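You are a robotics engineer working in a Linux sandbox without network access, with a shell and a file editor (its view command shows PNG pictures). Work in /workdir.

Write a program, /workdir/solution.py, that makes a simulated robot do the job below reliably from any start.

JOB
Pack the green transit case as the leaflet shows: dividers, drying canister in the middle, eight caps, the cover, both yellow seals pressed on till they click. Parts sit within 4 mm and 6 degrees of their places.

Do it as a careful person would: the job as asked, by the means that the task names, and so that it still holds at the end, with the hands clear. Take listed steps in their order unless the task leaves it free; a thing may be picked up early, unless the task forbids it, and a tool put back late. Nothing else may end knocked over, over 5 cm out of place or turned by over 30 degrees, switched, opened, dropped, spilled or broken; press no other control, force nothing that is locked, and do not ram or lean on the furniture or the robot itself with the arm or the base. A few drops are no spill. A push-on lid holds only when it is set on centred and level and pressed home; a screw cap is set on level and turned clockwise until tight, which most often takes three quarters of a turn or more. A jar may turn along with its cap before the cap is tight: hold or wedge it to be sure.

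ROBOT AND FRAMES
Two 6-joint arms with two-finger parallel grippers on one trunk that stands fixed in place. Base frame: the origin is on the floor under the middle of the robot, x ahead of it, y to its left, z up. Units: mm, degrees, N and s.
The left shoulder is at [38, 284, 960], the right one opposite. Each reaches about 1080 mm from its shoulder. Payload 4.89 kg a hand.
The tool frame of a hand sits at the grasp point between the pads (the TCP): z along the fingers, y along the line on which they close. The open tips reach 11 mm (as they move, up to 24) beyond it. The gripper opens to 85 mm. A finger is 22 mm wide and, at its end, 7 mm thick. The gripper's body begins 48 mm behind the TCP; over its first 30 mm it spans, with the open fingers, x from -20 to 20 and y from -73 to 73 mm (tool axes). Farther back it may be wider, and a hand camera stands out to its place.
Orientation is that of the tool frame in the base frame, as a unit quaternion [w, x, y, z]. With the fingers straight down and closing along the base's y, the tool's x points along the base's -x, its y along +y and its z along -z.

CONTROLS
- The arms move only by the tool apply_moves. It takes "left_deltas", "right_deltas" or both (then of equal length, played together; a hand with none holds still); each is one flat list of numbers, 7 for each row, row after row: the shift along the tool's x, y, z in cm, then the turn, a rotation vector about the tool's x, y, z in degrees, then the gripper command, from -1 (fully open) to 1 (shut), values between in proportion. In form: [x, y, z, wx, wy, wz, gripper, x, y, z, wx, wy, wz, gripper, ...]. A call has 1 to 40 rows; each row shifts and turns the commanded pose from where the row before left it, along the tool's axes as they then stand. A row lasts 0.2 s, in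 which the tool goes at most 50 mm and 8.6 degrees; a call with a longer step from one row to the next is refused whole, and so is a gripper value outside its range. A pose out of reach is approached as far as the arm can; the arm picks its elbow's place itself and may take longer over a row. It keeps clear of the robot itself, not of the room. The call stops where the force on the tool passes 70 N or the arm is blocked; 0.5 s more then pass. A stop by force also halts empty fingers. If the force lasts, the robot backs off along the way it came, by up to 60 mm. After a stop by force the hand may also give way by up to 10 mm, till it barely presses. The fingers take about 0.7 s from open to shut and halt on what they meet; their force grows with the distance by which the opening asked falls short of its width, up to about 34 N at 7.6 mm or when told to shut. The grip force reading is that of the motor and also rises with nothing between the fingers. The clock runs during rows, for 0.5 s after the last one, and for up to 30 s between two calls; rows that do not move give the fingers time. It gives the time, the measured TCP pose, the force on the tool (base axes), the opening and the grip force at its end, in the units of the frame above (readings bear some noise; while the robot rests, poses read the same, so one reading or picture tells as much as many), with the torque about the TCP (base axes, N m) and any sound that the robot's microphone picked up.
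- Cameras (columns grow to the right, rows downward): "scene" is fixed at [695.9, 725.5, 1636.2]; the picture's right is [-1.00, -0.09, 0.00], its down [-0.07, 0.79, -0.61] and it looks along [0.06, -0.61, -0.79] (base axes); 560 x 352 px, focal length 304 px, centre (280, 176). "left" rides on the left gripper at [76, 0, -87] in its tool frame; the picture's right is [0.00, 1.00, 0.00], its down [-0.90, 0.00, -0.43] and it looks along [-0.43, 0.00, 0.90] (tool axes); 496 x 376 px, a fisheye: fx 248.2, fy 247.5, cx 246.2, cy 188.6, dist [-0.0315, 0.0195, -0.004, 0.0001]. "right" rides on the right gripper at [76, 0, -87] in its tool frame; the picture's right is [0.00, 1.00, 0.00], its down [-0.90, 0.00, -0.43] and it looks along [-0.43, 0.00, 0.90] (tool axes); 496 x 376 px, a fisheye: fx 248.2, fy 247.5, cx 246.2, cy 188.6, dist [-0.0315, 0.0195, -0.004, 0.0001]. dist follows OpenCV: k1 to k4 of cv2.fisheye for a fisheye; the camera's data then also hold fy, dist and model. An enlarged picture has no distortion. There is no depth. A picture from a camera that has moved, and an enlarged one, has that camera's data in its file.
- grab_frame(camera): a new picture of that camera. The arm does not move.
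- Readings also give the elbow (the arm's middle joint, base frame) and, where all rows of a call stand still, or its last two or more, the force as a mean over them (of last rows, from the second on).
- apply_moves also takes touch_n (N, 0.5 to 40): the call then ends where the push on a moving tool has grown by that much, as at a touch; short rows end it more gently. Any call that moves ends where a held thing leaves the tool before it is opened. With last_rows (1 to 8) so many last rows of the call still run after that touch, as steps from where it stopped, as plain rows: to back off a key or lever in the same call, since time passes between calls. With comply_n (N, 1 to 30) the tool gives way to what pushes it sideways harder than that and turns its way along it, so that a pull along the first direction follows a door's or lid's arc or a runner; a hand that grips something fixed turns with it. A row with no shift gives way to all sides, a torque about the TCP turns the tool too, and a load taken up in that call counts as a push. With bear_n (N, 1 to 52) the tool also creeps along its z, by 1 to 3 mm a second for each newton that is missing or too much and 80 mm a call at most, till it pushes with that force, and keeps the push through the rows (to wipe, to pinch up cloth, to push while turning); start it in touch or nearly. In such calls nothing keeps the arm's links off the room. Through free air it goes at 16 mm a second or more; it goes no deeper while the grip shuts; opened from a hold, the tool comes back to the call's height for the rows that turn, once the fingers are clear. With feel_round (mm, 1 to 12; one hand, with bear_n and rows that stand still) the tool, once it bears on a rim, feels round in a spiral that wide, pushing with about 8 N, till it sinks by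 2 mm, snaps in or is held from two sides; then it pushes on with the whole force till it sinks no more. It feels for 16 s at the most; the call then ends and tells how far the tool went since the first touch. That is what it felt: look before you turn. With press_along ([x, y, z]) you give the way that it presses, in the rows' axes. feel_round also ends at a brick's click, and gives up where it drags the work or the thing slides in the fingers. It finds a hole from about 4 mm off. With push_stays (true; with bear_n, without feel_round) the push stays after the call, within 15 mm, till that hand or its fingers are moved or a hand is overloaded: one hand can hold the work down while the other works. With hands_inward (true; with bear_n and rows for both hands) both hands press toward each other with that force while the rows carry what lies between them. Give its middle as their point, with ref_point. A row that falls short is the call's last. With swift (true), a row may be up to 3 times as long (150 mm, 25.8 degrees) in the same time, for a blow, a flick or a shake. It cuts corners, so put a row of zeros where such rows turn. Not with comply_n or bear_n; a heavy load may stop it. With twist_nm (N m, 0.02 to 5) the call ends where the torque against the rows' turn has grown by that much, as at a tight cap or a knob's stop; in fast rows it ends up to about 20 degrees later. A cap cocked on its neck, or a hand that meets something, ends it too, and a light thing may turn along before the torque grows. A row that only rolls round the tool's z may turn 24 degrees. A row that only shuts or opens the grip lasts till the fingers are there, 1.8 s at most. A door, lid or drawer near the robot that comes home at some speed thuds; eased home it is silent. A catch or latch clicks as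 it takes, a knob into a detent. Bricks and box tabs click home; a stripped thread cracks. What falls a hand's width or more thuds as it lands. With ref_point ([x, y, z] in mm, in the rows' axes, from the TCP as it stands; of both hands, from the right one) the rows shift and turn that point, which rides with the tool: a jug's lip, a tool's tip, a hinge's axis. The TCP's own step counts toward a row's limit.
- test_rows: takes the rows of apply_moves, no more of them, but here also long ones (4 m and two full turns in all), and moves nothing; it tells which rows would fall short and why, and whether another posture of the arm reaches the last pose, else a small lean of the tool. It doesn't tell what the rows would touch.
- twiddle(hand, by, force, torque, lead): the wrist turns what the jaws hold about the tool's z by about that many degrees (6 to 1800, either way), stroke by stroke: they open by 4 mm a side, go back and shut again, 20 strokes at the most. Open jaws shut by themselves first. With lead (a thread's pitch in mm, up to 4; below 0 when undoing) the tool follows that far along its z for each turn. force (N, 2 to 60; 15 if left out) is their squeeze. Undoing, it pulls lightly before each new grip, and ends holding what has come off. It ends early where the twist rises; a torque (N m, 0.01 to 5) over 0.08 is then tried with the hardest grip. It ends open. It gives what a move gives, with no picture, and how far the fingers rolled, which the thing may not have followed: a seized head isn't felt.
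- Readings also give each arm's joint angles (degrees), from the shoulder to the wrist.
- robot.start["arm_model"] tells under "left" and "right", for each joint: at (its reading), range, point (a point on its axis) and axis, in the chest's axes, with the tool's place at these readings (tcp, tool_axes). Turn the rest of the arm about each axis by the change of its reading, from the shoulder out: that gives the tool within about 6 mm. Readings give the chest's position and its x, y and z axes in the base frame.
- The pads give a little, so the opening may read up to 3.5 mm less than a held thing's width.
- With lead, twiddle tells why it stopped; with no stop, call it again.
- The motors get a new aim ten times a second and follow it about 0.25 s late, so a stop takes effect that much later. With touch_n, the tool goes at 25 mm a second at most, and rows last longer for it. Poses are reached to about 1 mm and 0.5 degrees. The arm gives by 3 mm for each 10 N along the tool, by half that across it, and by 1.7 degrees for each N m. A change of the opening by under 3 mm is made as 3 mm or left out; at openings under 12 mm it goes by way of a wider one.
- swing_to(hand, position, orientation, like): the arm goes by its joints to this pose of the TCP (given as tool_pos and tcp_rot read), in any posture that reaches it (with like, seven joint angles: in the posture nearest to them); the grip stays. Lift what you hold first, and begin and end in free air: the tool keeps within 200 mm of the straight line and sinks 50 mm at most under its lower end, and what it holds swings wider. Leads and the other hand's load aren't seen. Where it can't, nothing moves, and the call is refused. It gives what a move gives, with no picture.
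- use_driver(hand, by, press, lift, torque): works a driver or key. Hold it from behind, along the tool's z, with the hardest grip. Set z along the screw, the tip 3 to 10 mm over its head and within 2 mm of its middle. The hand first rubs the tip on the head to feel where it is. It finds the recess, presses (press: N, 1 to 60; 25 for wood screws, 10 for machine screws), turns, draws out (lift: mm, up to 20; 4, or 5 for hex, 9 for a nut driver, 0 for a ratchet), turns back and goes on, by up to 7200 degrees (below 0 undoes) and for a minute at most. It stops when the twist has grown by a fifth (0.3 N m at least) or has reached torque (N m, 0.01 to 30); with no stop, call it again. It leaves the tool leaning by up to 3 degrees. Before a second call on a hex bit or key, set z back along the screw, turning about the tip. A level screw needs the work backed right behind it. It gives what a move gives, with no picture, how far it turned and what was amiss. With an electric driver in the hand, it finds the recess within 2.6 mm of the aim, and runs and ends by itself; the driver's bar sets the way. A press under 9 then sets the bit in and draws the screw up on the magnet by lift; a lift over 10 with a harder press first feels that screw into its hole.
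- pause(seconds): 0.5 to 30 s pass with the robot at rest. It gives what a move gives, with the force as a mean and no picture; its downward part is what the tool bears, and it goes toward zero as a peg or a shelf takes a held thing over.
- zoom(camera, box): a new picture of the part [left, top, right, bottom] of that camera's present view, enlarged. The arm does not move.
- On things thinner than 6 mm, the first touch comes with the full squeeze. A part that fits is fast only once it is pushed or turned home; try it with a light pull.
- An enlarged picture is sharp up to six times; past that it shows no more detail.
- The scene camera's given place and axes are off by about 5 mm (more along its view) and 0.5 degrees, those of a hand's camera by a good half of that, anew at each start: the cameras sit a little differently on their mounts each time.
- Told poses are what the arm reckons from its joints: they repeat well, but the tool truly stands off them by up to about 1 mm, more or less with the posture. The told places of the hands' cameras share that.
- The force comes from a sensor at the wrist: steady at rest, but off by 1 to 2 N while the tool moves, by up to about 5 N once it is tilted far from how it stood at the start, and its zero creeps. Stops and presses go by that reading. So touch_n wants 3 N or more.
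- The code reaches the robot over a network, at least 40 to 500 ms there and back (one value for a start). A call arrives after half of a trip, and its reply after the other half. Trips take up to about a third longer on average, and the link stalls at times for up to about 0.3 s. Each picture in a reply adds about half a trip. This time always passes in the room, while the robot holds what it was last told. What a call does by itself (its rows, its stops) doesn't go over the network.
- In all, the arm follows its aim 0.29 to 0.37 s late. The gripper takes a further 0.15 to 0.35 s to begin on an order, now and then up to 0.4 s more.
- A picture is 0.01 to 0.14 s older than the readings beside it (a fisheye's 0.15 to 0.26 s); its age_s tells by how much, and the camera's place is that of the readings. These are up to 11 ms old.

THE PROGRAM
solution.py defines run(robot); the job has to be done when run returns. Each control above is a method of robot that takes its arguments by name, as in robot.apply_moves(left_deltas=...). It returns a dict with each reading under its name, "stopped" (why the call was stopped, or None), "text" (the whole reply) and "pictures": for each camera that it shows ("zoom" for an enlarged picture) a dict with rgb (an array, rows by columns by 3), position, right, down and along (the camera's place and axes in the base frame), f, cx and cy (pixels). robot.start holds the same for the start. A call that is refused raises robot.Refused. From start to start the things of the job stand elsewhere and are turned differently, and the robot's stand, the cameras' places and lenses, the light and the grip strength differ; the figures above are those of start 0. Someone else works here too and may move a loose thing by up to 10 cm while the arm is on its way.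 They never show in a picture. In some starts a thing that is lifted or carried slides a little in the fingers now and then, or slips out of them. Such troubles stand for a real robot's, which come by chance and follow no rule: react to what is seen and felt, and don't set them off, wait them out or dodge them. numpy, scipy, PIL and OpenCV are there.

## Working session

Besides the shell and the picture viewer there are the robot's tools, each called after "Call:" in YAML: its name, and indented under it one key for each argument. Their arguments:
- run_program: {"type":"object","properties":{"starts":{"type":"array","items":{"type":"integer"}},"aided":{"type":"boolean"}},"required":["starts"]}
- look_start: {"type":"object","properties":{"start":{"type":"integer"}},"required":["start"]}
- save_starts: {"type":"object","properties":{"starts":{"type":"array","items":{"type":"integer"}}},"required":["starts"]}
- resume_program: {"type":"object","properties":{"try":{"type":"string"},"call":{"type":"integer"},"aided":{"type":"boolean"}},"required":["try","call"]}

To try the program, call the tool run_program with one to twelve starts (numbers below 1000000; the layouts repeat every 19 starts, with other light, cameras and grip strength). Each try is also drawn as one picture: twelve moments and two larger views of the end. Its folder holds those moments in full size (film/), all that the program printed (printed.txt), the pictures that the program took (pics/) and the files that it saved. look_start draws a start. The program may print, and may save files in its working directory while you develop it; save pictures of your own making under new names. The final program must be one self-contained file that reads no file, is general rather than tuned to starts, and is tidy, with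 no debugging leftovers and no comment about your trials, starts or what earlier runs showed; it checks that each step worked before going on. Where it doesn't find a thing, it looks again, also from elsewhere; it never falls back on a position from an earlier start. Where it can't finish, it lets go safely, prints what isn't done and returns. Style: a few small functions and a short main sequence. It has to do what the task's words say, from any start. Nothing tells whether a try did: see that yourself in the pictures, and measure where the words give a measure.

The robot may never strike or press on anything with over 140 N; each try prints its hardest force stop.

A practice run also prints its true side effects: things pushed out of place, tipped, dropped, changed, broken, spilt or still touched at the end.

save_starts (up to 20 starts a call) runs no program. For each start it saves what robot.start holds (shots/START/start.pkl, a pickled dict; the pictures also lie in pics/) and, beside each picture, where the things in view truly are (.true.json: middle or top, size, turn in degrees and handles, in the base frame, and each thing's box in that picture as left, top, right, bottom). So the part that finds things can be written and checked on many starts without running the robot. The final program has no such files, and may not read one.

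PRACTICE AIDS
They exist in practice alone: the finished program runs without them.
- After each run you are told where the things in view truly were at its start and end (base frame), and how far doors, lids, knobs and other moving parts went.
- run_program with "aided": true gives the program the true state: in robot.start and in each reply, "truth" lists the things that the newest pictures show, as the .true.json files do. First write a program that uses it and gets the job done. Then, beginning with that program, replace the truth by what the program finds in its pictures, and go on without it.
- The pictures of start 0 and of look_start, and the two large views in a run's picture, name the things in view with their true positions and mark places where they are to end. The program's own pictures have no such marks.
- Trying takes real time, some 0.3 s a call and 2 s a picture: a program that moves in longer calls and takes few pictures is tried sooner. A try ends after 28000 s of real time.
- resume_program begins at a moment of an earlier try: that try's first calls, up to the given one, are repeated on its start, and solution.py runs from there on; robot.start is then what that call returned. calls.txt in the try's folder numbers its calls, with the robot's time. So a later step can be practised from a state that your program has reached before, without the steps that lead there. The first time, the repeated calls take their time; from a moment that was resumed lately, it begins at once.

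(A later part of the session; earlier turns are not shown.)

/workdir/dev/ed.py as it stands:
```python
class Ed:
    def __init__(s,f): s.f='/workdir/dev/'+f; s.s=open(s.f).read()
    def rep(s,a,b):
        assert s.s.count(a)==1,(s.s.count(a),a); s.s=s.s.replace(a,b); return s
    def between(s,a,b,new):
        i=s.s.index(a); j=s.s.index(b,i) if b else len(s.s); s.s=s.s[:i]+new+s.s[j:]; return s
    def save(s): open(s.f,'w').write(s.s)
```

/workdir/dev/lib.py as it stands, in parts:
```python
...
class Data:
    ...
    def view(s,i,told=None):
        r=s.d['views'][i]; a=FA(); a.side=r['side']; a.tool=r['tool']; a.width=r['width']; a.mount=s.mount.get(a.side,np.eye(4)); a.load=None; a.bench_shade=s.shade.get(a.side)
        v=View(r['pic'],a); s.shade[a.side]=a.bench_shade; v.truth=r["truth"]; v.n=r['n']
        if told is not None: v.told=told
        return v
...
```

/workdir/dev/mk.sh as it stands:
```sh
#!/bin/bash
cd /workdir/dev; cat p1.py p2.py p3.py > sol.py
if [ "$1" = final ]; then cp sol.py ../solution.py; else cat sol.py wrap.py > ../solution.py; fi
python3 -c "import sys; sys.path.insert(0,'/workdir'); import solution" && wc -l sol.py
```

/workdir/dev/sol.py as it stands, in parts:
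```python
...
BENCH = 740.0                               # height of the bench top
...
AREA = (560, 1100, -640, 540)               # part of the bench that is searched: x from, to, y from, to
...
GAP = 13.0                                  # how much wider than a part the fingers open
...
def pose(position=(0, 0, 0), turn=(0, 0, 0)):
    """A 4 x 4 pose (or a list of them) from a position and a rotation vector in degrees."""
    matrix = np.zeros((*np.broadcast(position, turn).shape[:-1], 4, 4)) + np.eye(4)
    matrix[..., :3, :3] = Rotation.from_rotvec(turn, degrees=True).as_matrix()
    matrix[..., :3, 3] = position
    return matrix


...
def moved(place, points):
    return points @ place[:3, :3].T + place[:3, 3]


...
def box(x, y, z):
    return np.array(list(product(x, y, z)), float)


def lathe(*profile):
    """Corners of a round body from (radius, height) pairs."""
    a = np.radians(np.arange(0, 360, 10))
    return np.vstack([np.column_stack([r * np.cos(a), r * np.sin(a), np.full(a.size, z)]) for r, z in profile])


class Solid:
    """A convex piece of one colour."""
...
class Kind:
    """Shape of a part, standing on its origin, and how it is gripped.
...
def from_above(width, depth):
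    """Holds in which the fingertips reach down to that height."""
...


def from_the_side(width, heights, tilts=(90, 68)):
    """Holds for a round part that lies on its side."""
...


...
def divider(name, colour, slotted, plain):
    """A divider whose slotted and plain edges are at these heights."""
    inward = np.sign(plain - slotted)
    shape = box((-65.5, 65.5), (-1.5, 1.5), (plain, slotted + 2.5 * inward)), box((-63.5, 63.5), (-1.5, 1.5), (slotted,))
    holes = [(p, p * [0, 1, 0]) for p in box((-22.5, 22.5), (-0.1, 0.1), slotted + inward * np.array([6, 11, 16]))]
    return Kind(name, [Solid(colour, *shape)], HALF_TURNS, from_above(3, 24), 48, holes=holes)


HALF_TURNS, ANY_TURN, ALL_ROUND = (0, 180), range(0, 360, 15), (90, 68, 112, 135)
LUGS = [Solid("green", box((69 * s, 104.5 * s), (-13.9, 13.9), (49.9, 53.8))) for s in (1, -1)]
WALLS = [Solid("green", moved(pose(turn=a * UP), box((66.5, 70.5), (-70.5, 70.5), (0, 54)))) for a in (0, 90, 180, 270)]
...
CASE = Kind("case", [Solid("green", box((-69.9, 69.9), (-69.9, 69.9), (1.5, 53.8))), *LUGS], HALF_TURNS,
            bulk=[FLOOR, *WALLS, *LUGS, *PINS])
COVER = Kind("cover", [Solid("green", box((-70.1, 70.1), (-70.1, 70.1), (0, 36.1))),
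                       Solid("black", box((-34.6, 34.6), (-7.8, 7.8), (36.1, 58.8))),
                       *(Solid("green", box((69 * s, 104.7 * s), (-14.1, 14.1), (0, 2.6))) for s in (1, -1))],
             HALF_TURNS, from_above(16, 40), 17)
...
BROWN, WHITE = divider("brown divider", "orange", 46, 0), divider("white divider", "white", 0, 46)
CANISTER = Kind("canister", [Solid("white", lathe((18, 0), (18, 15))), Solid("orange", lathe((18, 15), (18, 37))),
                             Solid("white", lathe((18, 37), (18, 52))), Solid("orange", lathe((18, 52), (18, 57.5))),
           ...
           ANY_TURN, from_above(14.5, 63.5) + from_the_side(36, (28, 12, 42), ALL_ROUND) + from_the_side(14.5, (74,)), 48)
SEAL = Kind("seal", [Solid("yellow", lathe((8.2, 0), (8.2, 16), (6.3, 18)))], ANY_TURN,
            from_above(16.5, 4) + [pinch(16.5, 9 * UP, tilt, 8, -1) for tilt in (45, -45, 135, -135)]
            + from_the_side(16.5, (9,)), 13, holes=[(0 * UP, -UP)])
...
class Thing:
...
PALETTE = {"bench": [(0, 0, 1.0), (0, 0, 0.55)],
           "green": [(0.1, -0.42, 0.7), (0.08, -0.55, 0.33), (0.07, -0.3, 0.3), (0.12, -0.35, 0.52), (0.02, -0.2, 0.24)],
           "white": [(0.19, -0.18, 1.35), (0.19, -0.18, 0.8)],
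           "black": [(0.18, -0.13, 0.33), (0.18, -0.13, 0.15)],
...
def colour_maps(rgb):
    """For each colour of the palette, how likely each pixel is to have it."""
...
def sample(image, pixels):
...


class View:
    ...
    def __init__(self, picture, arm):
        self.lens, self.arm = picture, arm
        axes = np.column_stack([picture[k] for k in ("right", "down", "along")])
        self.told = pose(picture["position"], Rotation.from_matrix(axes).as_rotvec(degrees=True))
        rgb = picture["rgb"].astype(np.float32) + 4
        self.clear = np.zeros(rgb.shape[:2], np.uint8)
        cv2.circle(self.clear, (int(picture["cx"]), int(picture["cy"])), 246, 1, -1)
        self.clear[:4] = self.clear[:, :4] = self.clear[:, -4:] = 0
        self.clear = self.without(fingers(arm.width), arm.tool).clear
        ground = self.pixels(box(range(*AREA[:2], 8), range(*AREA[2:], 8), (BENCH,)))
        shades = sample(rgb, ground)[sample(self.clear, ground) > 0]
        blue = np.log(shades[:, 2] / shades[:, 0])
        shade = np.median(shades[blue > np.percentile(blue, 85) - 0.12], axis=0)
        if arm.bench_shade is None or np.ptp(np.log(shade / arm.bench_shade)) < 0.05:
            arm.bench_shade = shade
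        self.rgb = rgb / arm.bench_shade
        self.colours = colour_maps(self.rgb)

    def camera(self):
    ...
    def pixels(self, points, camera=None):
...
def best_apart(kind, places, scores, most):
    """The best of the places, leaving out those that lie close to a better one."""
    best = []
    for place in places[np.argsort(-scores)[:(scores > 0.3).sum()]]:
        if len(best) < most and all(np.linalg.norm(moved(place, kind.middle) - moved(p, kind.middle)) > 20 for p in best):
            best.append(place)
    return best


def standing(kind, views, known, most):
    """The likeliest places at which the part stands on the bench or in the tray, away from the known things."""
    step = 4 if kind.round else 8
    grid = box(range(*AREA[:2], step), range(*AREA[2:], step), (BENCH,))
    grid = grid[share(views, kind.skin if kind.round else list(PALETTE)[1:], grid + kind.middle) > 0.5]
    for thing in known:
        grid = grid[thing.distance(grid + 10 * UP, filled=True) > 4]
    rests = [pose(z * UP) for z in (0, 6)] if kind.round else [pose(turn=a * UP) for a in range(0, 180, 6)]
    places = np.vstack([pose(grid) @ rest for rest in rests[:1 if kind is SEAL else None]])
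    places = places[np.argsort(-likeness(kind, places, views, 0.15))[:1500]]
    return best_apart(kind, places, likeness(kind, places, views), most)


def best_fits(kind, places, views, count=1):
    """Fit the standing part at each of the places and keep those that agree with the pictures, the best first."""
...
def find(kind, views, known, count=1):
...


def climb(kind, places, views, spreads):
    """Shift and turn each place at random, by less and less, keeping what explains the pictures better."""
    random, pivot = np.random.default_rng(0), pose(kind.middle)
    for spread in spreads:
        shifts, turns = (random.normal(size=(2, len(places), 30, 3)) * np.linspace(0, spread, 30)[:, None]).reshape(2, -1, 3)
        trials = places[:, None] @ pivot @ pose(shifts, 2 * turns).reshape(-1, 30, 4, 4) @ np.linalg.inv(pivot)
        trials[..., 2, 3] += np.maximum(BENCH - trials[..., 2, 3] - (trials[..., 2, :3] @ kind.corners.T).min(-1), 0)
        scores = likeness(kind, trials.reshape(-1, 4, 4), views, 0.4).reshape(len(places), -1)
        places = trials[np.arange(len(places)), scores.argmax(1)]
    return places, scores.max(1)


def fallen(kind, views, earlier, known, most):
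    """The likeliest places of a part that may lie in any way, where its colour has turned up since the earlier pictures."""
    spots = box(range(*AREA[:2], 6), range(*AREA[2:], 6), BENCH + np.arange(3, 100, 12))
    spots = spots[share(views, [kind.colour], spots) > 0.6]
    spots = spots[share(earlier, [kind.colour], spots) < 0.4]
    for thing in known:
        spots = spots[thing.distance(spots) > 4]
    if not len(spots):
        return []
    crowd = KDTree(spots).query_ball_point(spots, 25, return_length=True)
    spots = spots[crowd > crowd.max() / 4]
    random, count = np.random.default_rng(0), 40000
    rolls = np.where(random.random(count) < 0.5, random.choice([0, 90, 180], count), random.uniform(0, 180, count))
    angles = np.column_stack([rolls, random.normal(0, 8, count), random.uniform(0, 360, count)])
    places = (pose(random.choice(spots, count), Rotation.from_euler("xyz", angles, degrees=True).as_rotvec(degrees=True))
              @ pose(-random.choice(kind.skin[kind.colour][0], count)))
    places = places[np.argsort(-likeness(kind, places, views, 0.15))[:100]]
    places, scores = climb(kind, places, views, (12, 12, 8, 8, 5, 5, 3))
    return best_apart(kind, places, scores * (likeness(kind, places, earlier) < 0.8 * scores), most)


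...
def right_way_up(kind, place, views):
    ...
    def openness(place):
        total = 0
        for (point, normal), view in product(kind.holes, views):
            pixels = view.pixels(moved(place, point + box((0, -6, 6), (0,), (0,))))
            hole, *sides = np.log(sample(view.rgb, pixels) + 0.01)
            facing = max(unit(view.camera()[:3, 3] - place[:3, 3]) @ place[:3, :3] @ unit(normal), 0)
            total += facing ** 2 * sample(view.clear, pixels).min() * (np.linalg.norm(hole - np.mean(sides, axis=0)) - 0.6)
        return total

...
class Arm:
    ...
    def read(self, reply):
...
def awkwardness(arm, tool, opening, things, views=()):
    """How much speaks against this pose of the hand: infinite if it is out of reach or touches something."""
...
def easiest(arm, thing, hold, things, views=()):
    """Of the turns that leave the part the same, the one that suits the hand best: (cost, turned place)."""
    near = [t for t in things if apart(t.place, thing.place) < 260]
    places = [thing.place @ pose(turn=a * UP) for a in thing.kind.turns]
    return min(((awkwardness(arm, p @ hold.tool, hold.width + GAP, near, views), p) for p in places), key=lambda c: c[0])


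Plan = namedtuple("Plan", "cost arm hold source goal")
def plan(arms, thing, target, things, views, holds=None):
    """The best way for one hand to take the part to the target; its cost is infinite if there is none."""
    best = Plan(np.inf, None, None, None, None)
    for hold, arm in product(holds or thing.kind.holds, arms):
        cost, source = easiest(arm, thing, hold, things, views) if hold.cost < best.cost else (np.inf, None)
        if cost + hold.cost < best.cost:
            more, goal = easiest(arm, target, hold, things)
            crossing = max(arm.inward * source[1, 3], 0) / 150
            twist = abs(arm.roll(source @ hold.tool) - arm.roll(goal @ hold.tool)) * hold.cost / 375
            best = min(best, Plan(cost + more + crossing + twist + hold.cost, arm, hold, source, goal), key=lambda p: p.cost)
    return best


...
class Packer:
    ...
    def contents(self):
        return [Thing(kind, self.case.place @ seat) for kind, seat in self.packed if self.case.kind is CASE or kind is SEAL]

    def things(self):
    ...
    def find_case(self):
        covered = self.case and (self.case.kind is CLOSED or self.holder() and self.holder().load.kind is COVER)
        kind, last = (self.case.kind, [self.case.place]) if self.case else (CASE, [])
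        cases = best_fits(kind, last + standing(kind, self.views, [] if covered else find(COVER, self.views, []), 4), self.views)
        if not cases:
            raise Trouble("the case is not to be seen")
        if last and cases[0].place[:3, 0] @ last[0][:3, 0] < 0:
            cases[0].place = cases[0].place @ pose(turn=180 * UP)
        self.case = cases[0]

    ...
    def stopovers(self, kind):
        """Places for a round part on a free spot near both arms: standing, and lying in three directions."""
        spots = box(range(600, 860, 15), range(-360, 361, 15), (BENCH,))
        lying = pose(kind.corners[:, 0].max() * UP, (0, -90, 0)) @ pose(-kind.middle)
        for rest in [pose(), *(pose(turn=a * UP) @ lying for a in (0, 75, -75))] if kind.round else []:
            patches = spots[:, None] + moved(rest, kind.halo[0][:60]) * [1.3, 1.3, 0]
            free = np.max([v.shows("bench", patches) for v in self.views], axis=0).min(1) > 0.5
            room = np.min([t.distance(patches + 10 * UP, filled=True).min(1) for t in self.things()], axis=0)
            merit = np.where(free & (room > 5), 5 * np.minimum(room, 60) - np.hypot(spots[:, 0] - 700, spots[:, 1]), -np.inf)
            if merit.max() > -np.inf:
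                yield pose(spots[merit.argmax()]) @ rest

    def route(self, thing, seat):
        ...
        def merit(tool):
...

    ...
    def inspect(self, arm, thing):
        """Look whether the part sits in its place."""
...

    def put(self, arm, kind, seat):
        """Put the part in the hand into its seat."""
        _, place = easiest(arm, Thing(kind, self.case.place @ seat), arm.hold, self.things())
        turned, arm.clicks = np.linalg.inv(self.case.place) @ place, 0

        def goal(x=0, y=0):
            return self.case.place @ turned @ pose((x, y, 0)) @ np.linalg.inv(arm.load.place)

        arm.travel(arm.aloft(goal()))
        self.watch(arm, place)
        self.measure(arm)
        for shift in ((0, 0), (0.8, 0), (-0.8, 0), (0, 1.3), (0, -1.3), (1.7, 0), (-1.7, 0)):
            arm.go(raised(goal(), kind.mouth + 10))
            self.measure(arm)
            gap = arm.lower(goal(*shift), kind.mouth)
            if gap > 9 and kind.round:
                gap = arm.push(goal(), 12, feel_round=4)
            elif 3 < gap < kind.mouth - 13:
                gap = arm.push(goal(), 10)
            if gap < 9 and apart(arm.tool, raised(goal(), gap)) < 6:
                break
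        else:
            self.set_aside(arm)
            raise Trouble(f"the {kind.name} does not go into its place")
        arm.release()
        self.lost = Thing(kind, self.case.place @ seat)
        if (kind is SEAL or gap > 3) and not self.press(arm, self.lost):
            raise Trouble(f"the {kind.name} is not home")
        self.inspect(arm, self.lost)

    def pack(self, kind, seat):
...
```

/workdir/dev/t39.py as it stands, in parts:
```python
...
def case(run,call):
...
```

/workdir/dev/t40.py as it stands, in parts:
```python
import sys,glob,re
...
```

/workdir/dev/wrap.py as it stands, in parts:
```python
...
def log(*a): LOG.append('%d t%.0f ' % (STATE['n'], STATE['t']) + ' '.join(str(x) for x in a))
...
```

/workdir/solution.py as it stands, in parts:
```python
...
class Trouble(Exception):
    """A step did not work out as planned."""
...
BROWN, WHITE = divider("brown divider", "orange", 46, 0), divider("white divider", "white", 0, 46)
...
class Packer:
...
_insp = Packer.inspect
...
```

```bash
cd /workdir/dev && mkdir -p old/v16 && cp p1.py p2.py p3.py old/v16/ && python3 - <<'EOF'
from ed import Ed
e=Ed('p1.py')
e.rep('''    shape = box((-65.5, 65.5), (-1.5, 1.5), (plain, slotted + 2.5 * inward)), box((-63.5, 63.5), (-1.5, 1.5), (slotted,))
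''','''    plate = Solid(colour, box((-65.5, 65.5), (-1.5, 1.5), (plain, slotted + 2.5 * inward)),
                  box((-63.5, 63.5), (-1.5, 1.5), (slotted,)))
''').rep("[Solid(colour, *shape)]","[plate]")
e.rep('''HALF_TURNS, ANY_TURN, ALL_ROUND = (0, 180), range(0, 360, 15), (90, 68, 112, 135)
''','''def knobbed(name, solids, knob, height, neck, waist):
    """A round part, gripped by its knob (of that width) or, lying on its side, by its body as well."""
    holds = from_above(knob, neck) + from_the_side(36, (waist, 12, 2 * waist - 14), (90, 68, 112, 135))
    return Kind(name, solids, ANY_TURN, holds + from_the_side(knob, (height,)), 48)


HALF_TURNS, ANY_TURN = (0, 180), range(0, 360, 15)
''').rep("def knobbed(name, solids, knob, height, neck, waist):","def knobbed(name, solids, knob, neck, tip, waist):").rep("from_the_side(knob, (height,))","from_the_side(knob, (tip,))").rep('''gripped by its knob (of that width) or, lying on its side, by its body as well."""''','''gripped by its knob or, when it lies on its side, by its body as well."""''')
e.between('CANISTER = Kind(','SEAL = Kind(','''CANISTER = knobbed("canister", [Solid("white", lathe((18, 0), (18, 15))),
                                Solid("orange", lathe((18, 15), (18, 37))),
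                                Solid("white", lathe((18, 37), (18, 52))),
                                Solid("orange", lathe((18, 52), (18, 57.5))),
                                Solid("orange", lathe((8.6, 57.5), (8.6, 74), (7.6, 75.5)))],
                   knob=17.5, neck=60, tip=73, waist=30)
CAP = knobbed("cap", [Solid("green", lathe((17.3, 0), (18, 0.7), (18, 35))),
                      Solid("white", lathe((18.3, 35), (18.3, 42.5))),
                      Solid("green", lathe((18, 42.5), (18, 48), (17.1, 53.5), (13.9, 59), (10, 61.8))),
                      Solid("white", lathe((7.1, 61.8), (7.1, 76.5), (6.2, 77.5)))],
              knob=14.5, neck=63.5, tip=74, waist=28)
''')
e.rep('''(0.12, -0.35, 0.52), (0.02, -0.2, 0.24)],''','''(0.12, -0.35, 0.52),
                     (0.02, -0.2, 0.24)],''')
e.rep('''        if len(best) < most and all(np.linalg.norm(moved(place, kind.middle) - moved(p, kind.middle)) > 20 for p in best):
''','''        if len(best) < most and all(np.linalg.norm(moved(place - other, kind.middle)) > 20 for other in best):
''')
e.rep('''        shifts, turns = (random.normal(size=(2, len(places), 30, 3)) * np.linspace(0, spread, 30)[:, None]).reshape(2, -1, 3)
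''','''        noise = random.normal(size=(2, len(places), 30, 3)) * np.linspace(0, spread, 30)[:, None]
        shifts, turns = noise.reshape(2, -1, 3)
''')
e.rep('''    """The likeliest places of a part that may lie in any way, where its colour has turned up since the earlier pictures."""''','''    """The likeliest places of a part that may lie in any way, where the earlier pictures did not show its colour."""''')
e.rep('''    places = (pose(random.choice(spots, count), Rotation.from_euler("xyz", angles, degrees=True).as_rotvec(degrees=True))
              @ pose(-random.choice(kind.skin[kind.colour][0], count)))
''','''    turns = Rotation.from_euler("xyz", angles, degrees=True).as_rotvec(degrees=True)
    places = pose(random.choice(spots, count), turns) @ pose(-random.choice(kind.skin[kind.colour][0], count))
''')
e.rep('''            total += facing ** 2 * sample(view.clear, pixels).min() * (np.linalg.norm(hole - np.mean(sides, axis=0)) - 0.6)
''','''            contrast = np.linalg.norm(hole - np.mean(sides, axis=0))
            total += facing ** 2 * sample(view.clear, pixels).min() * (contrast - 0.6)
''')
e.rep('''        ground = self.pixels(box(range(*AREA[:2], 8), range(*AREA[2:], 8), (BENCH,)))
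        shades = sample(rgb, ground)[sample(self.clear, ground) > 0]
        blue = np.log(shades[:, 2] / shades[:, 0])
        shade = np.median(shades[blue > np.percentile(blue, 85) - 0.12], axis=0)
        if arm.bench_shade is None or np.ptp(np.log(shade / arm.bench_shade)) < 0.05:
            arm.bench_shade = shade
        self.rgb = rgb / arm.bench_shade
        self.colours = colour_maps(self.rgb)
''','''        self.rgb = rgb / self.bench_shade(rgb)
        self.colours = colour_maps(self.rgb)

    def bench_shade(self, rgb):
        """The colour of the bench in this picture or, where little of it is seen, in the camera's last one."""
        ground = self.pixels(bench_grid(8))
        shades = sample(rgb, ground)[sample(self.clear, ground) > 0]
        if len(shades):
            blue = np.log(shades[:, 2] / shades[:, 0])
            shade = np.median(shades[blue > np.percentile(blue, 85) - 0.12], axis=0)
            if self.arm.bench_shade is None or np.ptp(np.log(shade / self.arm.bench_shade)) < 0.05:
                self.arm.bench_shade = shade
        return self.arm.bench_shade
''')
e.rep('''def lathe(*profile):''','''def bench_grid(step, heights=(0,)):
    return box(range(*AREA[:2], step), range(*AREA[2:], step), np.add(BENCH, heights))


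def lathe(*profile):''')
e.rep('''    step = 4 if kind.round else 8
    grid = box(range(*AREA[:2], step), range(*AREA[2:], step), (BENCH,))
''','''    grid = bench_grid(4 if kind.round else 8)
''').rep("box(range(*AREA[:2], 6), range(*AREA[2:], 6), BENCH + np.arange(3, 100, 12))","bench_grid(6, range(3, 100, 12))")
e.save()

e=Ed('p2.py')
e.rep('''    return min(((awkwardness(arm, p @ hold.tool, hold.width + GAP, near, views), p) for p in places), key=lambda c: c[0])
''','''    costs = [awkwardness(arm, place @ hold.tool, hold.width + GAP, near, views) for place in places]
    return min(costs), places[np.argmin(costs)]
''').rep('''            best = min(best, Plan(cost + more + crossing + twist + hold.cost, arm, hold, source, goal), key=lambda p: p.cost)
''','''            if (total := cost + more + crossing + twist + hold.cost) < best.cost:
                best = Plan(total, arm, hold, source, goal)
''').save()

e=Ed('p3.py')
e.rep('''        return [Thing(kind, self.case.place @ seat) for kind, seat in self.packed if self.case.kind is CASE or kind is SEAL]
''','''        """The packed parts, less those that have become one with the closed case."""
        shown = [(kind, seat) for kind, seat in self.packed if self.case.kind is CASE or kind is SEAL]
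        return [Thing(kind, self.case.place @ seat) for kind, seat in shown]
''').rep('''        cases = best_fits(kind, last + standing(kind, self.views, [] if covered else find(COVER, self.views, []), 4), self.views)
''','''        lookalikes = [] if covered else find(COVER, self.views, [])
        cases = best_fits(kind, last + standing(kind, self.views, lookalikes, 4), self.views)
''').rep('''            merit = np.where(free & (room > 5), 5 * np.minimum(room, 60) - np.hypot(spots[:, 0] - 700, spots[:, 1]), -np.inf)
            if merit.max() > -np.inf:
                yield pose(spots[merit.argmax()]) @ rest
''','''            merit = 5 * np.minimum(room, 60) - np.hypot(spots[:, 0] - 700, spots[:, 1])
            if (usable := free & (room > 5)).any():
                yield pose(spots[usable][merit[usable].argmax()]) @ rest
''').rep('''        self.inspect(arm, self.lost)
''','''        if kind is not SEAL:
            self.inspect(arm, self.lost)
''').save()
EOF
./mk.sh; awk 'length>120' sol.py; python3 - <<'EOF'
import numpy as np
new={}; old={}
exec(open('/workdir/dev/p1.py').read(),new); exec(open('/workdir/dev/old/v16/p1.py').read(),old)
for k in ('CAP','CANISTER','BROWN','WHITE','SEAL'):
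    a,b=new[k],old[k]
    print(k,len(a.holds)==len(b.holds),all(np.allclose(x.tool,y.tool) and x[1:]==y[1:] for x,y in zip(a.holds,b.holds)),np.allclose(a.corners,b.corners),a.mouth==b.mouth)
EOF
sed -n 175,235p p1.py
```

```text
1166 sol.py
CAP True True True True
CANISTER True True True True
BROWN True True True True
WHITE True True True True
SEAL True True True True

def by_the_edges():
    """Light holds on both long edges of a divider that lies flat, at one of its ends."""
    return [Hold(pose((x, 0, 23), (-90, 0, 0)) @ pose(turn=a * UP) @ pinch(46, (0, 0, 0), 0, 0, 2).tool, 46, cost, 42)
            for x, cost in ((-57, 0), (57, 0), (-65, 4), (65, 4)) for a in (0, 180)]


def divider(name, colour, slotted, plain):
    """A divider whose slotted and plain edges are at these heights."""
    inward = np.sign(plain - slotted)
    plate = Solid(colour, box((-65.5, 65.5), (-1.5, 1.5), (plain, slotted + 2.5 * inward)),
                  box((-63.5, 63.5), (-1.5, 1.5), (slotted,)))
    holes = [(p, p * [0, 1, 0]) for p in box((-22.5, 22.5), (-0.1, 0.1), slotted + inward * np.array([6, 11, 16]))]
    return Kind(name, [plate], HALF_TURNS, from_above(3, 24), 48, holes=holes)


def knobbed(name, solids, knob, neck, tip, waist):
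    """A round part, gripped by its knob or, when it lies on its side, by its body as well."""
    holds = from_above(knob, neck) + from_the_side(36, (waist, 12, 2 * waist - 14), (90, 68, 112, 135))
    return Kind(name, solids, ANY_TURN, holds + from_the_side(knob, (tip,)), 48)


HALF_TURNS, ANY_TURN = (0, 180), range(0, 360, 15)
LUGS = [Solid("green", box((69 * s, 104.5 * s), (-13.9, 13.9), (49.9, 53.8))) for s in (1, -1)]
WALLS = [Solid("green", moved(pose(turn=a * UP), box((66.5, 70.5), (-70.5, 70.5), (0, 54)))) for a in (0, 90, 180, 270)]
FLOOR = Solid("green", box((-70, 70), (-70, 70), (0, 5)))
PINS = [Solid("white", lathe((3, 52), (3, 71)) + [93 * s, 0, 0]) for s in (1, -1)]
CASE = Kind("case", [Solid("green", box((-69.9, 69.9), (-69.9, 69.9), (1.5, 53.8))), *LUGS], HALF_TURNS,
            bulk=[FLOOR, *WALLS, *LUGS, *PINS])
COVER = Kind("cover", [Solid("green", box((-70.1, 70.1), (-70.1, 70.1), (0, 36.1))),
                       Solid("black", box((-34.6, 34.6), (-7.8, 7.8), (36.1, 58.8))),
                       *(Solid("green", box((69 * s, 104.7 * s), (-14.1, 14.1), (0, 2.6))) for s in (1, -1))],
             HALF_TURNS, from_above(16, 40), 17)
CLOSED = Kind("closed case", [Solid("green", box((-70, 70), (-70, 70), (1.5, 90.1))),
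                              Solid("black", box((-34.6, 34.6), (-7.8, 7.8), (90.1, 112.8))),
                              *(Solid("green", box((69 * s, 104.6 * s), (-14, 14), (49.9, 56.6))) for s in (1, -1))],
              HALF_TURNS)
BROWN, WHITE = divider("brown divider", "orange", 46, 0), divider("white divider", "white", 0, 46)
CANISTER = knobbed("canister", [Solid("white", lathe((18, 0), (18, 15))),
                                Solid("orange", lathe((18, 15), (18, 37))),
                                Solid("white", lathe((18, 37), (18, 52))),
                                Solid("orange", lathe((18, 52), (18, 57.5))),
                                Solid("orange", lathe((8.6, 57.5), (8.6, 74), (7.6, 75.5)))],
                   knob=17.5, neck=60, tip=73, waist=30)
CAP = knobbed("cap", [Solid("green", lathe((17.3, 0), (18, 0.7), (18, 35))),
                      Solid("white", lathe((18.3, 35), (18.3, 42.5))),
                      Solid("green", lathe((18, 42.5), (18, 48), (17.1, 53.5), (13.9, 59), (10, 61.8))),
                      Solid("white", lathe((7.1, 61.8), (7.1, 76.5), (6.2, 77.5)))],
              knob=14.5, neck=63.5, tip=74, waist=28)
SEAL = Kind("seal", [Solid("yellow", lathe((8.2, 0), (8.2, 16), (6.3, 18)))], ANY_TURN,
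            from_above(16.5, 4) + [pinch(16.5, 9 * UP, tilt, 8, -1) for tilt in (45, -45, 135, -135)]
            + from_the_side(16.5, (9,)), 13, holes=[(0 * UP, -UP)])
SLOTS = [(kind, pose((0, y, 4))) for kind, y in ((BROWN, -67.5), (BROWN, -22.5), (WHITE, 22.5), (WHITE, 67.5))]
RACK = Kind("rack", [Solid("white", box((-56, 56), (-80, 80), (0, 36)))], HALF_TURNS,
            bulk=[Solid("white", box((-50, 50), (-84.5, 84.5), (0, RACK_TOP - BENCH)))])
FULL_RACK = Kind("rack", RACK.bulk + [Solid(kind.colour, moved(slot, kind.corners)) for kind, slot in SLOTS], (0,))

# The leaflet's steps: which part goes where, in the frame of the case (x runs along its lugs).
LEAFLET = ([(BROWN, pose((0, y, 6))) for y in (22.5, -22.5)]
           + [(WHITE, pose((x, 0, 6), 90 * UP)) for x in (22.5, -22.5)]
           + [(CANISTER, pose((0, 0, 6)))]
```

```bash
cd /workdir/dev && cat > force.py <<'EOF'

COUNT = {}
def insp2(self, arm, thing):
    _insp(self, arm, thing)
    COUNT[thing.kind] = COUNT.get(thing.kind, 0) + 1
    if COUNT[thing.kind] == {BROWN: 2, WHITE: 2, CAP: 4, COVER: 1}.get(thing.kind): raise Trouble('forced inspect ' + thing.kind.name)
Packer.inspect = insp2
_put, _aside, PUTS = Packer.put, Packer.set_aside, {}
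def put2(self, arm, kind, seat):
    PUTS[kind] = PUTS.get(kind, 0) + 1
    if PUTS[kind] == {CAP: 7, SEAL: 2}.get(kind): arm.lower = arm.push = lambda *a, **k: 50
    return _put(self, arm, kind, seat)
def aside2(self, arm):
    arm.__dict__.pop('lower', 0); arm.__dict__.pop('push', 0); log('SET ASIDE'); _aside(self, arm)
Packer.put, Packer.set_aside = put2, aside2
EOF
./mk.sh; cat force.py >> ../solution.py; python3 -c "import sys; sys.path.insert(0,'/workdir'); import solution"
```

```text
1166 sol.py
```

Call:
run_program:
  starts: [124,126,127,128]
  aided: true

```text
start 124: the program ran to its end; ended at 1718 s after 722 calls; force stops 0; side effects: none; picture: runs/027_start124/film.png
truly, at the start (base frame, mm): transit case middle [785.0, -30.0, 775.0], turned -90.0 degrees; brown divider middle [658.0, 175.0, 767.0], turned -90.0 degrees; brown divider middle [703.0, 175.0, 767.0], turned -90.0 degrees; white divider middle [748.0, 175.0, 767.0], turned -90.0 degrees; white divider middle [793.0, 175.0, 767.0], turned -90.0 degrees; white-banded cap middle [699.0, -381.0, 779.0], turned 124.0 degrees; white-banded cap middle [703.0, -489.0, 779.0], turned 45.0 degrees; white-banded cap middle [658.0, -39.0, 779.0], turned -50.0 degrees; white-banded cap middle [790.0, -355.0, 779.0], turned 150.0 degrees; white-banded cap middle [913.0, -115.0, 779.0], turned -139.0 degrees; white-banded cap middle [789.0, -262.0, 785.0], turned -88.0 degrees; white-banded cap middle [931.0, -274.0, 779.0], turned 41.0 degrees; white-banded cap middle [907.0, -14.0, 779.0], turned 93.0 degrees; drying canister middle [922.0, -388.0, 778.0], turned 168.0 degrees; transit case cover middle [816.0, 407.0, 770.0], turned -109.0 degrees; yellow seal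 middle [597.0, -279.0, 749.0], turned -97.0 degrees
truly, at the end (base frame, mm): transit case middle [785.0, -30.0, 775.0], turned -90.0 degrees; transit case cover middle [786.0, -30.0, 824.0], turned 90.0 degrees; yellow seal middle [785.0, 63.0, 807.0], turned -54.0 degrees; yellow seal middle [785.0, -123.0, 807.0], turned -23.0 degrees
Trying again: forced inspect brown divider.
Trying again: forced inspect white divider.
Trying again: forced inspect cap.
Trying again: the cap does not go into its place.
Trying again: forced inspect cover.
Trying again: the seal is not where it was.
Trying again: the seal does not go into its place.
The case is packed and sealed.

start 126: the program ran to its end; ended at 1717 s after 667 calls; force stops 0; side effects: none; picture: runs/027_start126/film.png
truly, at the start (base frame, mm): transit case middle [817.0, -25.0, 775.0], turned -93.0 degrees; brown divider middle [708.0, 175.0, 767.0], turned -90.0 degrees; brown divider middle [753.0, 175.0, 767.0], turned -90.0 degrees; white divider middle [798.0, 175.0, 767.0], turned -90.0 degrees; white divider middle [843.0, 175.0, 767.0], turned -90.0 degrees; white-banded cap middle [698.0, -109.0, 779.0], turned 116.0 degrees; white-banded cap middle [696.0, -413.0, 779.0], turned 101.0 degrees; white-banded cap middle [687.0, 32.0, 779.0], turned -97.0 degrees; white-banded cap middle [819.0, -409.0, 779.0], turned 65.0 degrees; white-banded cap middle [898.0, -327.0, 779.0], turned -109.0 degrees; white-banded cap middle [960.0, -17.0, 779.0], turned -82.0 degrees; white-banded cap middle [947.0, 75.0, 779.0], turned 74.0 degrees; white-banded cap middle [957.0, -354.0, 779.0], turned -83.0 degrees; drying canister middle [726.0, -520.0, 778.0], turned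 -12.0 degrees; transit case cover middle [778.0, 402.0, 770.0], turned -166.0 degrees; yellow seal middle [745.0, -351.0, 749.0], turned -42.0 degrees
truly, at the end (base frame, mm): transit case middle [817.0, -25.0, 775.0], turned -93.0 degrees; transit case cover middle [817.0, -26.0, 824.0], turned 86.0 degrees; yellow seal middle [823.0, 68.0, 807.0], turned -17.0 degrees; yellow seal middle [812.0, -118.0, 807.0], turned -177.0 degrees
Trying again: forced inspect brown divider.
Trying again: forced inspect white divider.
Trying again: forced inspect cap.
Trying again: the cap does not go into its place.
Trying again: forced inspect cover.
Trying again: the seal does not go into its place.
The case is packed and sealed.

start 127: the program ran to its end; ended at 1798 s after 791 calls; force stops 0; side effects: none; picture: runs/027_start127/film.png
truly, at the start (base frame, mm): transit case middle [811.0, -5.0, 775.0], turned -168.0 degrees; brown divider middle [658.0, 175.0, 767.0], turned -90.0 degrees; brown divider middle [703.0, 175.0, 767.0], turned -90.0 degrees; white divider middle [748.0, 175.0, 767.0], turned -90.0 degrees; white divider middle [793.0, 175.0, 767.0], turned -90.0 degrees; white-banded cap middle [651.0, -78.0, 779.0], turned 60.0 degrees; white-banded cap middle [608.0, -208.0, 779.0], turned 110.0 degrees; white-banded cap middle [937.0, -227.0, 779.0], turned 17.0 degrees; white-banded cap middle [932.0, -405.0, 779.0], turned -122.0 degrees; white-banded cap middle [832.0, -437.0, 779.0], turned -162.0 degrees; white-banded cap middle [792.0, -272.0, 785.0], turned -90.0 degrees; white-banded cap middle [906.0, -139.0, 779.0], turned 149.0 degrees; white-banded cap middle [945.0, -319.0, 779.0], turned -176.0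 degrees; drying canister middle [661.0, -430.0, 778.0], turned 26.0 degrees; transit case cover middle [794.0, 333.0, 770.0], turned 3.0 degrees; yellow seal middle [753.0, -434.0, 749.0], turned 167.0 degrees
truly, at the end (base frame, mm): transit case middle [811.0, -5.0, 775.0], turned -168.0 degrees; transit case cover middle [812.0, -5.0, 824.0], turned 13.0 degrees; yellow seal middle [720.0, -25.0, 807.0], turned 43.0 degrees; yellow seal middle [902.0, 15.0, 807.0], turned 168.0 degrees
Trying again: the brown divider has slipped out of the hand.
Trying again: no hand can take the brown divider to its place.
Trying again: forced inspect brown divider.
Trying again: forced inspect white divider.
Trying again: forced inspect cap.
Trying again: the cap has slipped out of the hand.
Trying again: the cap does not go into its place.
Trying again: forced inspect cover.
Trying again: the seal does not go into its place.
The case is packed and sealed.

start 128: the program ran to its end; ended at 1312 s after 540 calls; force stops 0; side effects: tc divider3 on the floor; picture: runs/027_start128/film.png
truly, at the start (base frame, mm): transit case middle [795.0, -102.0, 775.0], turned -14.0 degrees; brown divider middle [707.0, 125.0, 767.0], turned -90.0 degrees; brown divider middle [752.0, 125.0, 767.0], turned -90.0 degrees; white divider middle [797.0, 125.0, 767.0], turned -90.0 degrees; white divider middle [842.0, 125.0, 767.0], turned -90.0 degrees; white-banded cap middle [654.0, -261.0, 779.0], turned 85.0 degrees; white-banded cap middle [680.0, -469.0, 779.0], turned -126.0 degrees; white-banded cap middle [812.0, -413.0, 779.0], turned -134.0 degrees; white-banded cap middle [1032.0, -425.0, 779.0], turned 41.0 degrees; white-banded cap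 middle [842.0, -258.0, 785.0], turned -90.0 degrees; white-banded cap middle [936.0, -417.0, 779.0], turned 12.0 degrees; white-banded cap middle [1002.0, -256.0, 779.0], turned 163.0 degrees; white-banded cap middle [1042.0, -347.0, 779.0], turned 155.0 degrees; drying canister middle [758.0, -510.0, 778.0], turned 68.0 degrees; transit case cover middle [799.0, 324.0, 770.0], turned 163.0 degrees; yellow seal middle [872.0, -416.0, 749.0], turned 26.0 degrees
truly, at the end (base frame, mm): transit case middle [797.0, -103.0, 775.0], turned -14.0 degrees; brown divider middle [808.0, -83.0, 793.0], turned -14.0 degrees; brown divider middle [797.0, -126.0, 793.0], turned -14.0 degrees; white divider middle [783.0, -99.0, 783.0], turned -104.0 degrees; white divider middle [327.0, -168.0, 1.0], turned 175.0 degrees; white-banded cap middle [654.0, -261.0, 779.0], turned 85.0 degrees; white-banded cap middle [680.0, -469.0, 779.0], turned -126.0 degrees; white-banded cap middle [812.0, -413.0, 779.0], turned -134.0 degrees; white-banded cap middle [1032.0, -425.0, 779.0], turned 41.0 degrees; white-banded cap middle [842.0, -258.0, 785.0], turned -90.0 degrees; white-banded cap middle [936.0, -417.0, 779.0], turned 12.0 degrees; white-banded cap middle [1002.0, -256.0, 779.0], turned 163.0 degrees; white-banded cap middle [1042.0, -347.0, 779.0], turned 155.0 degrees; drying canister middle [758.0, -510.0, 778.0], turned 68.0 degrees; transit case cover middle [799.0, 324.0, 770.0], turned 163.0 degrees; yellow seal middle [872.0, -416.0, 749.0], turned 26.0 degrees
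Trying again: forced inspect brown divider.
Trying again: the brown divider has slipped out of the hand.
Trying again: forced inspect white divider.
Trying again: the white divider does not go into its place.
Trying again: the white divider does not go into its place.
Trying again: the white divider has slipped out of the hand.
Trying again: the white divider does not go into its place.
Trying again: the white divider does not go into its place.
Trying again: the white divider does not go into its place.
Trying again: the white divider does not go into its place.
Not packed: white divider, canister, cap, cap, cap, cap, cap, cap, cap, cap, cover, seal, seal
```

```bash
cd /workdir/dev && n=$(grep -n "forced inspect white" ../runs/027_start128/log.txt | head -1 | cut -d: -f1); tail -n +$((n-8)) ../runs/027_start128/log.txt | grep -v "fit#.*case\| stock" | cut -c1-230 | head -60; python3 t40.py 025 027
```

```text
185 t536   fit#196 white divider [74, 75] q0.96 d [ 0.3 -0.   0.3 -0.2 -0.2  0. ] yaw-104.9 err [-0.4  0.1  0.2] yaw -104.0 tilt 1
186 t544     l {'touch_n': 4} [ 817.7 -105.6  795.9] F [0.7 0.2 1.1] M [-0.08, 0.09, 0.0] w 2.8 stopped in row 27 (left hand): the force on the tool changed by as muc 
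186 t544   LOWER gap 1.3
187 t545   grip 16.0 w 16.0 F [0.7 0.2 0.4]
189 t548   fit#198 white divider [76] q0.96 d [0.5 0.8 0.  0.  0.  0.6] yaw-103.8 err [ 0.5 -0.5  0. ] yaw -104.0 tilt 0
189 t548 TROUBLE forced inspect white divider
205 t591 SEARCH white divider truth [([774.0, -97.0, 769.0], -104.0, 0), ([817.0, -108.0, 769.0], -104.0, 0)]
214 t639   fit#218 white divider [83, 84, 85, 86] q0.84 d [  1.3  -0.5   2.4 -12.5  -1.    0.2] yaw76.5 err [ 4.2 -0.6  2.2] yaw -104.0 tilt 0
214 t639   fit#219 white divider [83, 84, 85, 86] q0.84 d [  3.3   2.    8.3   4.7 -15.6   1.1] yaw76.5 err [ 4.1 -0.7  2.3] yaw -104.0 tilt 0
214 t639   fit#220 white divider [83, 84, 85, 86] q0.83 d [  6.    1.7  13.3   4.8 -15.5  -0.9] yaw76.5 err [ 4.  -0.9  2.3] yaw -104.0 tilt 0
214 t639   fit#221 white divider [83, 84, 85, 86] q0.82 d [ 9.7  1.5  4.2  2.  -7.8 -2.4] yaw76.5 err [ 2.2 -9.   2.1] yaw -104.0 tilt 0
214 t639   fit#222 white divider [83, 84, 85, 86] q0.85 d [-2.4  0.8 18.1 -3.  25.9 -3.4] yaw76.3 err [ 4.2 -0.6  2.3] yaw -104.0 tilt 0
214 t639 SEARCH found [ 825.6 -109.7  748.8  -11.4    0.    76.3]err [ 4.2 -0.6  2.3] yaw -104.0 tilt 0
214 t639 PLAN white divider [ 825.6 -109.7  748.8  -11.4    0.    76.3] right tilt 0 w 3 roll -62 -63 to [ 816.3 -107.7  746. ] cost 31.5
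216 t646   fit#223 white divider [87] q0.69 d [ 0.4 -0.4 -0.1 -0.  -0.   0. ] yaw76.3 err [ 4.6 -0.3  2.3] yaw -104.0 tilt 0
217 t650     r {'touch_n': 6} [ 811.2 -106.4  823.3] F [1.6 0.6 0.6] M [-0.07, 0.29, 0.0] w 16.5  
218 t650   fit#224 white divider [88] q0.90 d [ 0.6 -0.4 -0.1 -0.  -0.   0. ] yaw76.3 err [5.1 0.1 2.3] yaw -104.0 tilt 0
219 t654     r {'touch_n': 6} [ 817.3 -106.2  795.9] F [1.8 0.4 0.7] M [-0.04, 0.31, 0.0] w 16.5  
220 t654   fit#225 white divider [89] q0.96 d [-0.3  0.1  0.  -0.  -0.   0. ] yaw76.4 err [ 5.  -0.1  2.3] yaw -104.0 tilt 0
221 t656   grip 0 w 4.0 F [-3.   2.2  2.4]
226 t663   fit#228 white divider [90, 91] q0.71 d [-1.6  2.5 -1.4  1.5  0.5 -0.8] yaw74.8 err [ 0.7 -0.8 -1.2] yaw -105.0 tilt 0
229 t666   fit#232 white divider [92, 93] q0.94 d [ 0.4  0.6 -0.1  0.5 -0.1  0.2] yaw76.4 err [ 1.1 -0.1 -0.9] yaw -103.0 tilt 0
230 t670     r {'touch_n': 4} [ 818.6 -106.   848.7] F [1.3 0.5 0. ] M [-0.06, 0.22, 0.01] w 2.8 stopped in row 8 (right hand): the force on the tool changed by as muc 
230 t670   LOWER gap 52.4
233 t672   fit#236 white divider [94, 95] q0.94 d [ 0.3  0.3 -0.1  0.  -0.2  0. ] yaw76.1 err [ 0.4 -0.2 -1.1] yaw -104.0 tilt 1
234 t676     r {'touch_n': 4} [ 819.5 -105.2  846.8] F [1.1 0.3 0.3] M [-0.03, 0.19, 0.01] w 2.8 stopped in row 9 (right hand): the force on the tool changed by as muc 
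234 t676   LOWER gap 50.3
237 t678   fit#240 white divider [96, 97] q0.94 d [-0.3  0.1  0.1 -0.   0.1  0.1] yaw76.1 err [ 0.4 -0.5 -0.4] yaw -104.0 tilt 1
238 t682     r {'touch_n': 4} [ 819.6 -106.8  845.8] F [ 1.4  0.5 -0.1] M [-0.06, 0.25, 0.02] w 2.8 stopped in row 10 (right hand): the force on the tool changed by as mu 
238 t682   LOWER gap 49.4
241 t683   fit#244 white divider [98, 99] q0.93 d [ 0.1 -0.1  0.2 -0.  -0.2  0.1] yaw76.3 err [ 1.1 -0.2 -0.6] yaw -104.0 tilt 1
242 t688     r {'touch_n': 4} [ 818.4 -106.1  846. ] F [1.1 0.5 0. ] M [-0.06, 0.21, 0.0] w 2.8 stopped in row 9 (right hand): the force on the tool changed by as muc 
242 t688   LOWER gap 49.8
245 t689   fit#248 white divider [100, 101] q0.95 d [-0.  -0.1  0.2  0.  -0.1  0. ] yaw75.8 err [ 0.2 -0.6 -0.4] yaw -104.0 tilt 1
246 t694     r {'touch_n': 4} [ 820.3 -105.8  843.3] F [1.5 0.5 0.6] M [-0.07, 0.25, 0.01] w 2.8 stopped in row 12 (right hand): the force on the tool changed by as mu 
246 t694   LOWER gap 47.2
249 t695   fit#252 white divider [102, 103] q0.93 d [-0.   0.1  0.1 -0.1  0.2 -0.1] yaw75.7 err [ 0.3 -0.4 -1.2] yaw -104.0 tilt 1
250 t700     r {'touch_n': 4} [ 819.4 -104.7  843.3] F [1.4 0.5 0.6] M [-0.06, 0.24, 0.02] w 2.8 stopped in row 11 (right hand): the force on the tool changed by as mu 
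250 t700   LOWER gap 47.3
253 t701   fit#256 white divider [104, 105] q0.95 d [ 0.2  0.  -0.3  0.1 -0.2  0.1] yaw75.8 err [ 0.4  0.  -0.3] yaw -104.0 tilt 1
254 t705     r {'touch_n': 4} [ 819.3 -108.2  846.3] F [ 1.1  1.1 -0.1] M [-0.14, 0.19, 0.03] w 2.8 stopped in row 9 (right hand): the force on the tool changed by as muc 
254 t705   LOWER gap 50.1
254 t705 SET ASIDE
254 t705 TROUBLE the white divider does not go into its place
275 t764   fit#269 white divider [112, 113] q0.75 d [-0.3 -0.1 -3.6 -0.2 -0.4  0.1] yaw75.7 err [-0.3 -0.5 -0.1] yaw -104.0 tilt 1
278 t767   fit#273 white divider [114, 115] q0.93 d [ 0.5  0.1 -6.8  0.1 -0.8  0.1] yaw76.3 err [ 0.3 -0.7 -1. ] yaw -104.0 tilt 1
279 t772     r {'touch_n': 4} [ 819.7 -105.5  853.7] F [1.4 0.7 0.8] M [-0.1, 0.24, 0.01] w 2.8 stopped in row 10 (right hand): the force on the tool changed by as mu 
279 t772   LOWER gap 47.1
282 t773   fit#277 white divider [116, 117] q0.93 d [-0.2  0.1 -0.   0.1  0.  -0. ] yaw75.8 err [ 0.6 -0.9 -0.1] yaw -104.0 tilt 0
283 t777     r {'touch_n': 4} [ 820.  -105.2  853.8] F [1.  0.8 0.5] M [-0.1, 0.17, -0.01] w 2.8 stopped in row 11 (right hand): the force on the tool changed by as mu 
283 t777   LOWER gap 47.2
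286 t779   fit#281 white divider [118, 119] q0.93 d [ 0.2 -0.2  0.3 -0.1  0.1  0.1] yaw76.3 err [ 0.6 -1.2 -0.3] yaw -104.0 tilt 0
287 t783     r {'touch_n': 4} [ 819.1 -106.2  855.4] F [ 1.   1.  -0.5] M [-0.16, 0.17, -0.01] w 2.8 stopped in row 10 (right hand): the force on the tool changed by as mu 
287 t783   LOWER gap 49.1
290 t785   fit#285 white divider [120, 121] q0.94 d [ 0.7  0.2 -0.3 -0.  -0.1 -0.2] yaw75.8 err [ 0.4 -0.1 -0.7] yaw -104.0 tilt 1
291 t789     r {'touch_n': 4} [ 818.9 -105.5  855.8] F [1.1 1.1 0.2] M [-0.16, 0.18, 0.02] w 2.8 stopped in row 10 (right hand): the force on the tool changed by as mu 
291 t789   LOWER gap 49.1
294 t791   fit#289 white divider [122, 123] q0.94 d [-0.8 -0.3  0.2 -0.   0.   0.2] yaw76.3 err [ 0.8 -0.3 -0.5] yaw -104.0 tilt 1
295 t794     r {'touch_n': 4} [ 820.8 -106.   862.6] F [0.8 0.8 0.3] M [-0.1, 0.21, 0.0] w 2.8 stopped in row 4 (right hand): the force on the tool changed by as muc 
295 t794   LOWER gap 56.1
brown 36 not first time 3
     025_start114 [23.5]
     027_start124 [23.7]
     027_start124 [27.3]
white 42 not first time 7
     027_start128 [52.4, 50.3, 49.4, 49.8, 47.2, 47.3, 50.1]
     027_start128 [47.1, 47.2, 49.1, 49.1, 56.1, 55.7, 55.7]
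     027_start128 [56.6, 56.1, 56.7, 56.0, 57.0, 56.3, 57.2]
     027_start128 [57.4, 57.4, 56.5, 56.5, 57.5, 57.5, 57.3]
     027_start128 [56.4, 57.1, 56.4, 55.7, 57.1, 56.6, 57.0]
     027_start128 [50.7, 57.5, 57.2, 56.4, 57.0, 56.2, 56.6]
     027_start128 [156.2]
canister 15 not first time 0
cap 126 not first time 4
     025_start114 [4.4]
     027_start124 [5.0]
     027_start126 [4.7]
     027_start127 [4.1]
cover 18 not first time 0
seal 33 not first time 21
```

```bash
cd /workdir/dev && mkdir -p old/v17 && cp p1.py p2.py p3.py old/v17/ && ./mk.sh final && grep -n "truth\|open(\|pickle\|DEV" ../solution.py
```

```text
1166 sol.py
```

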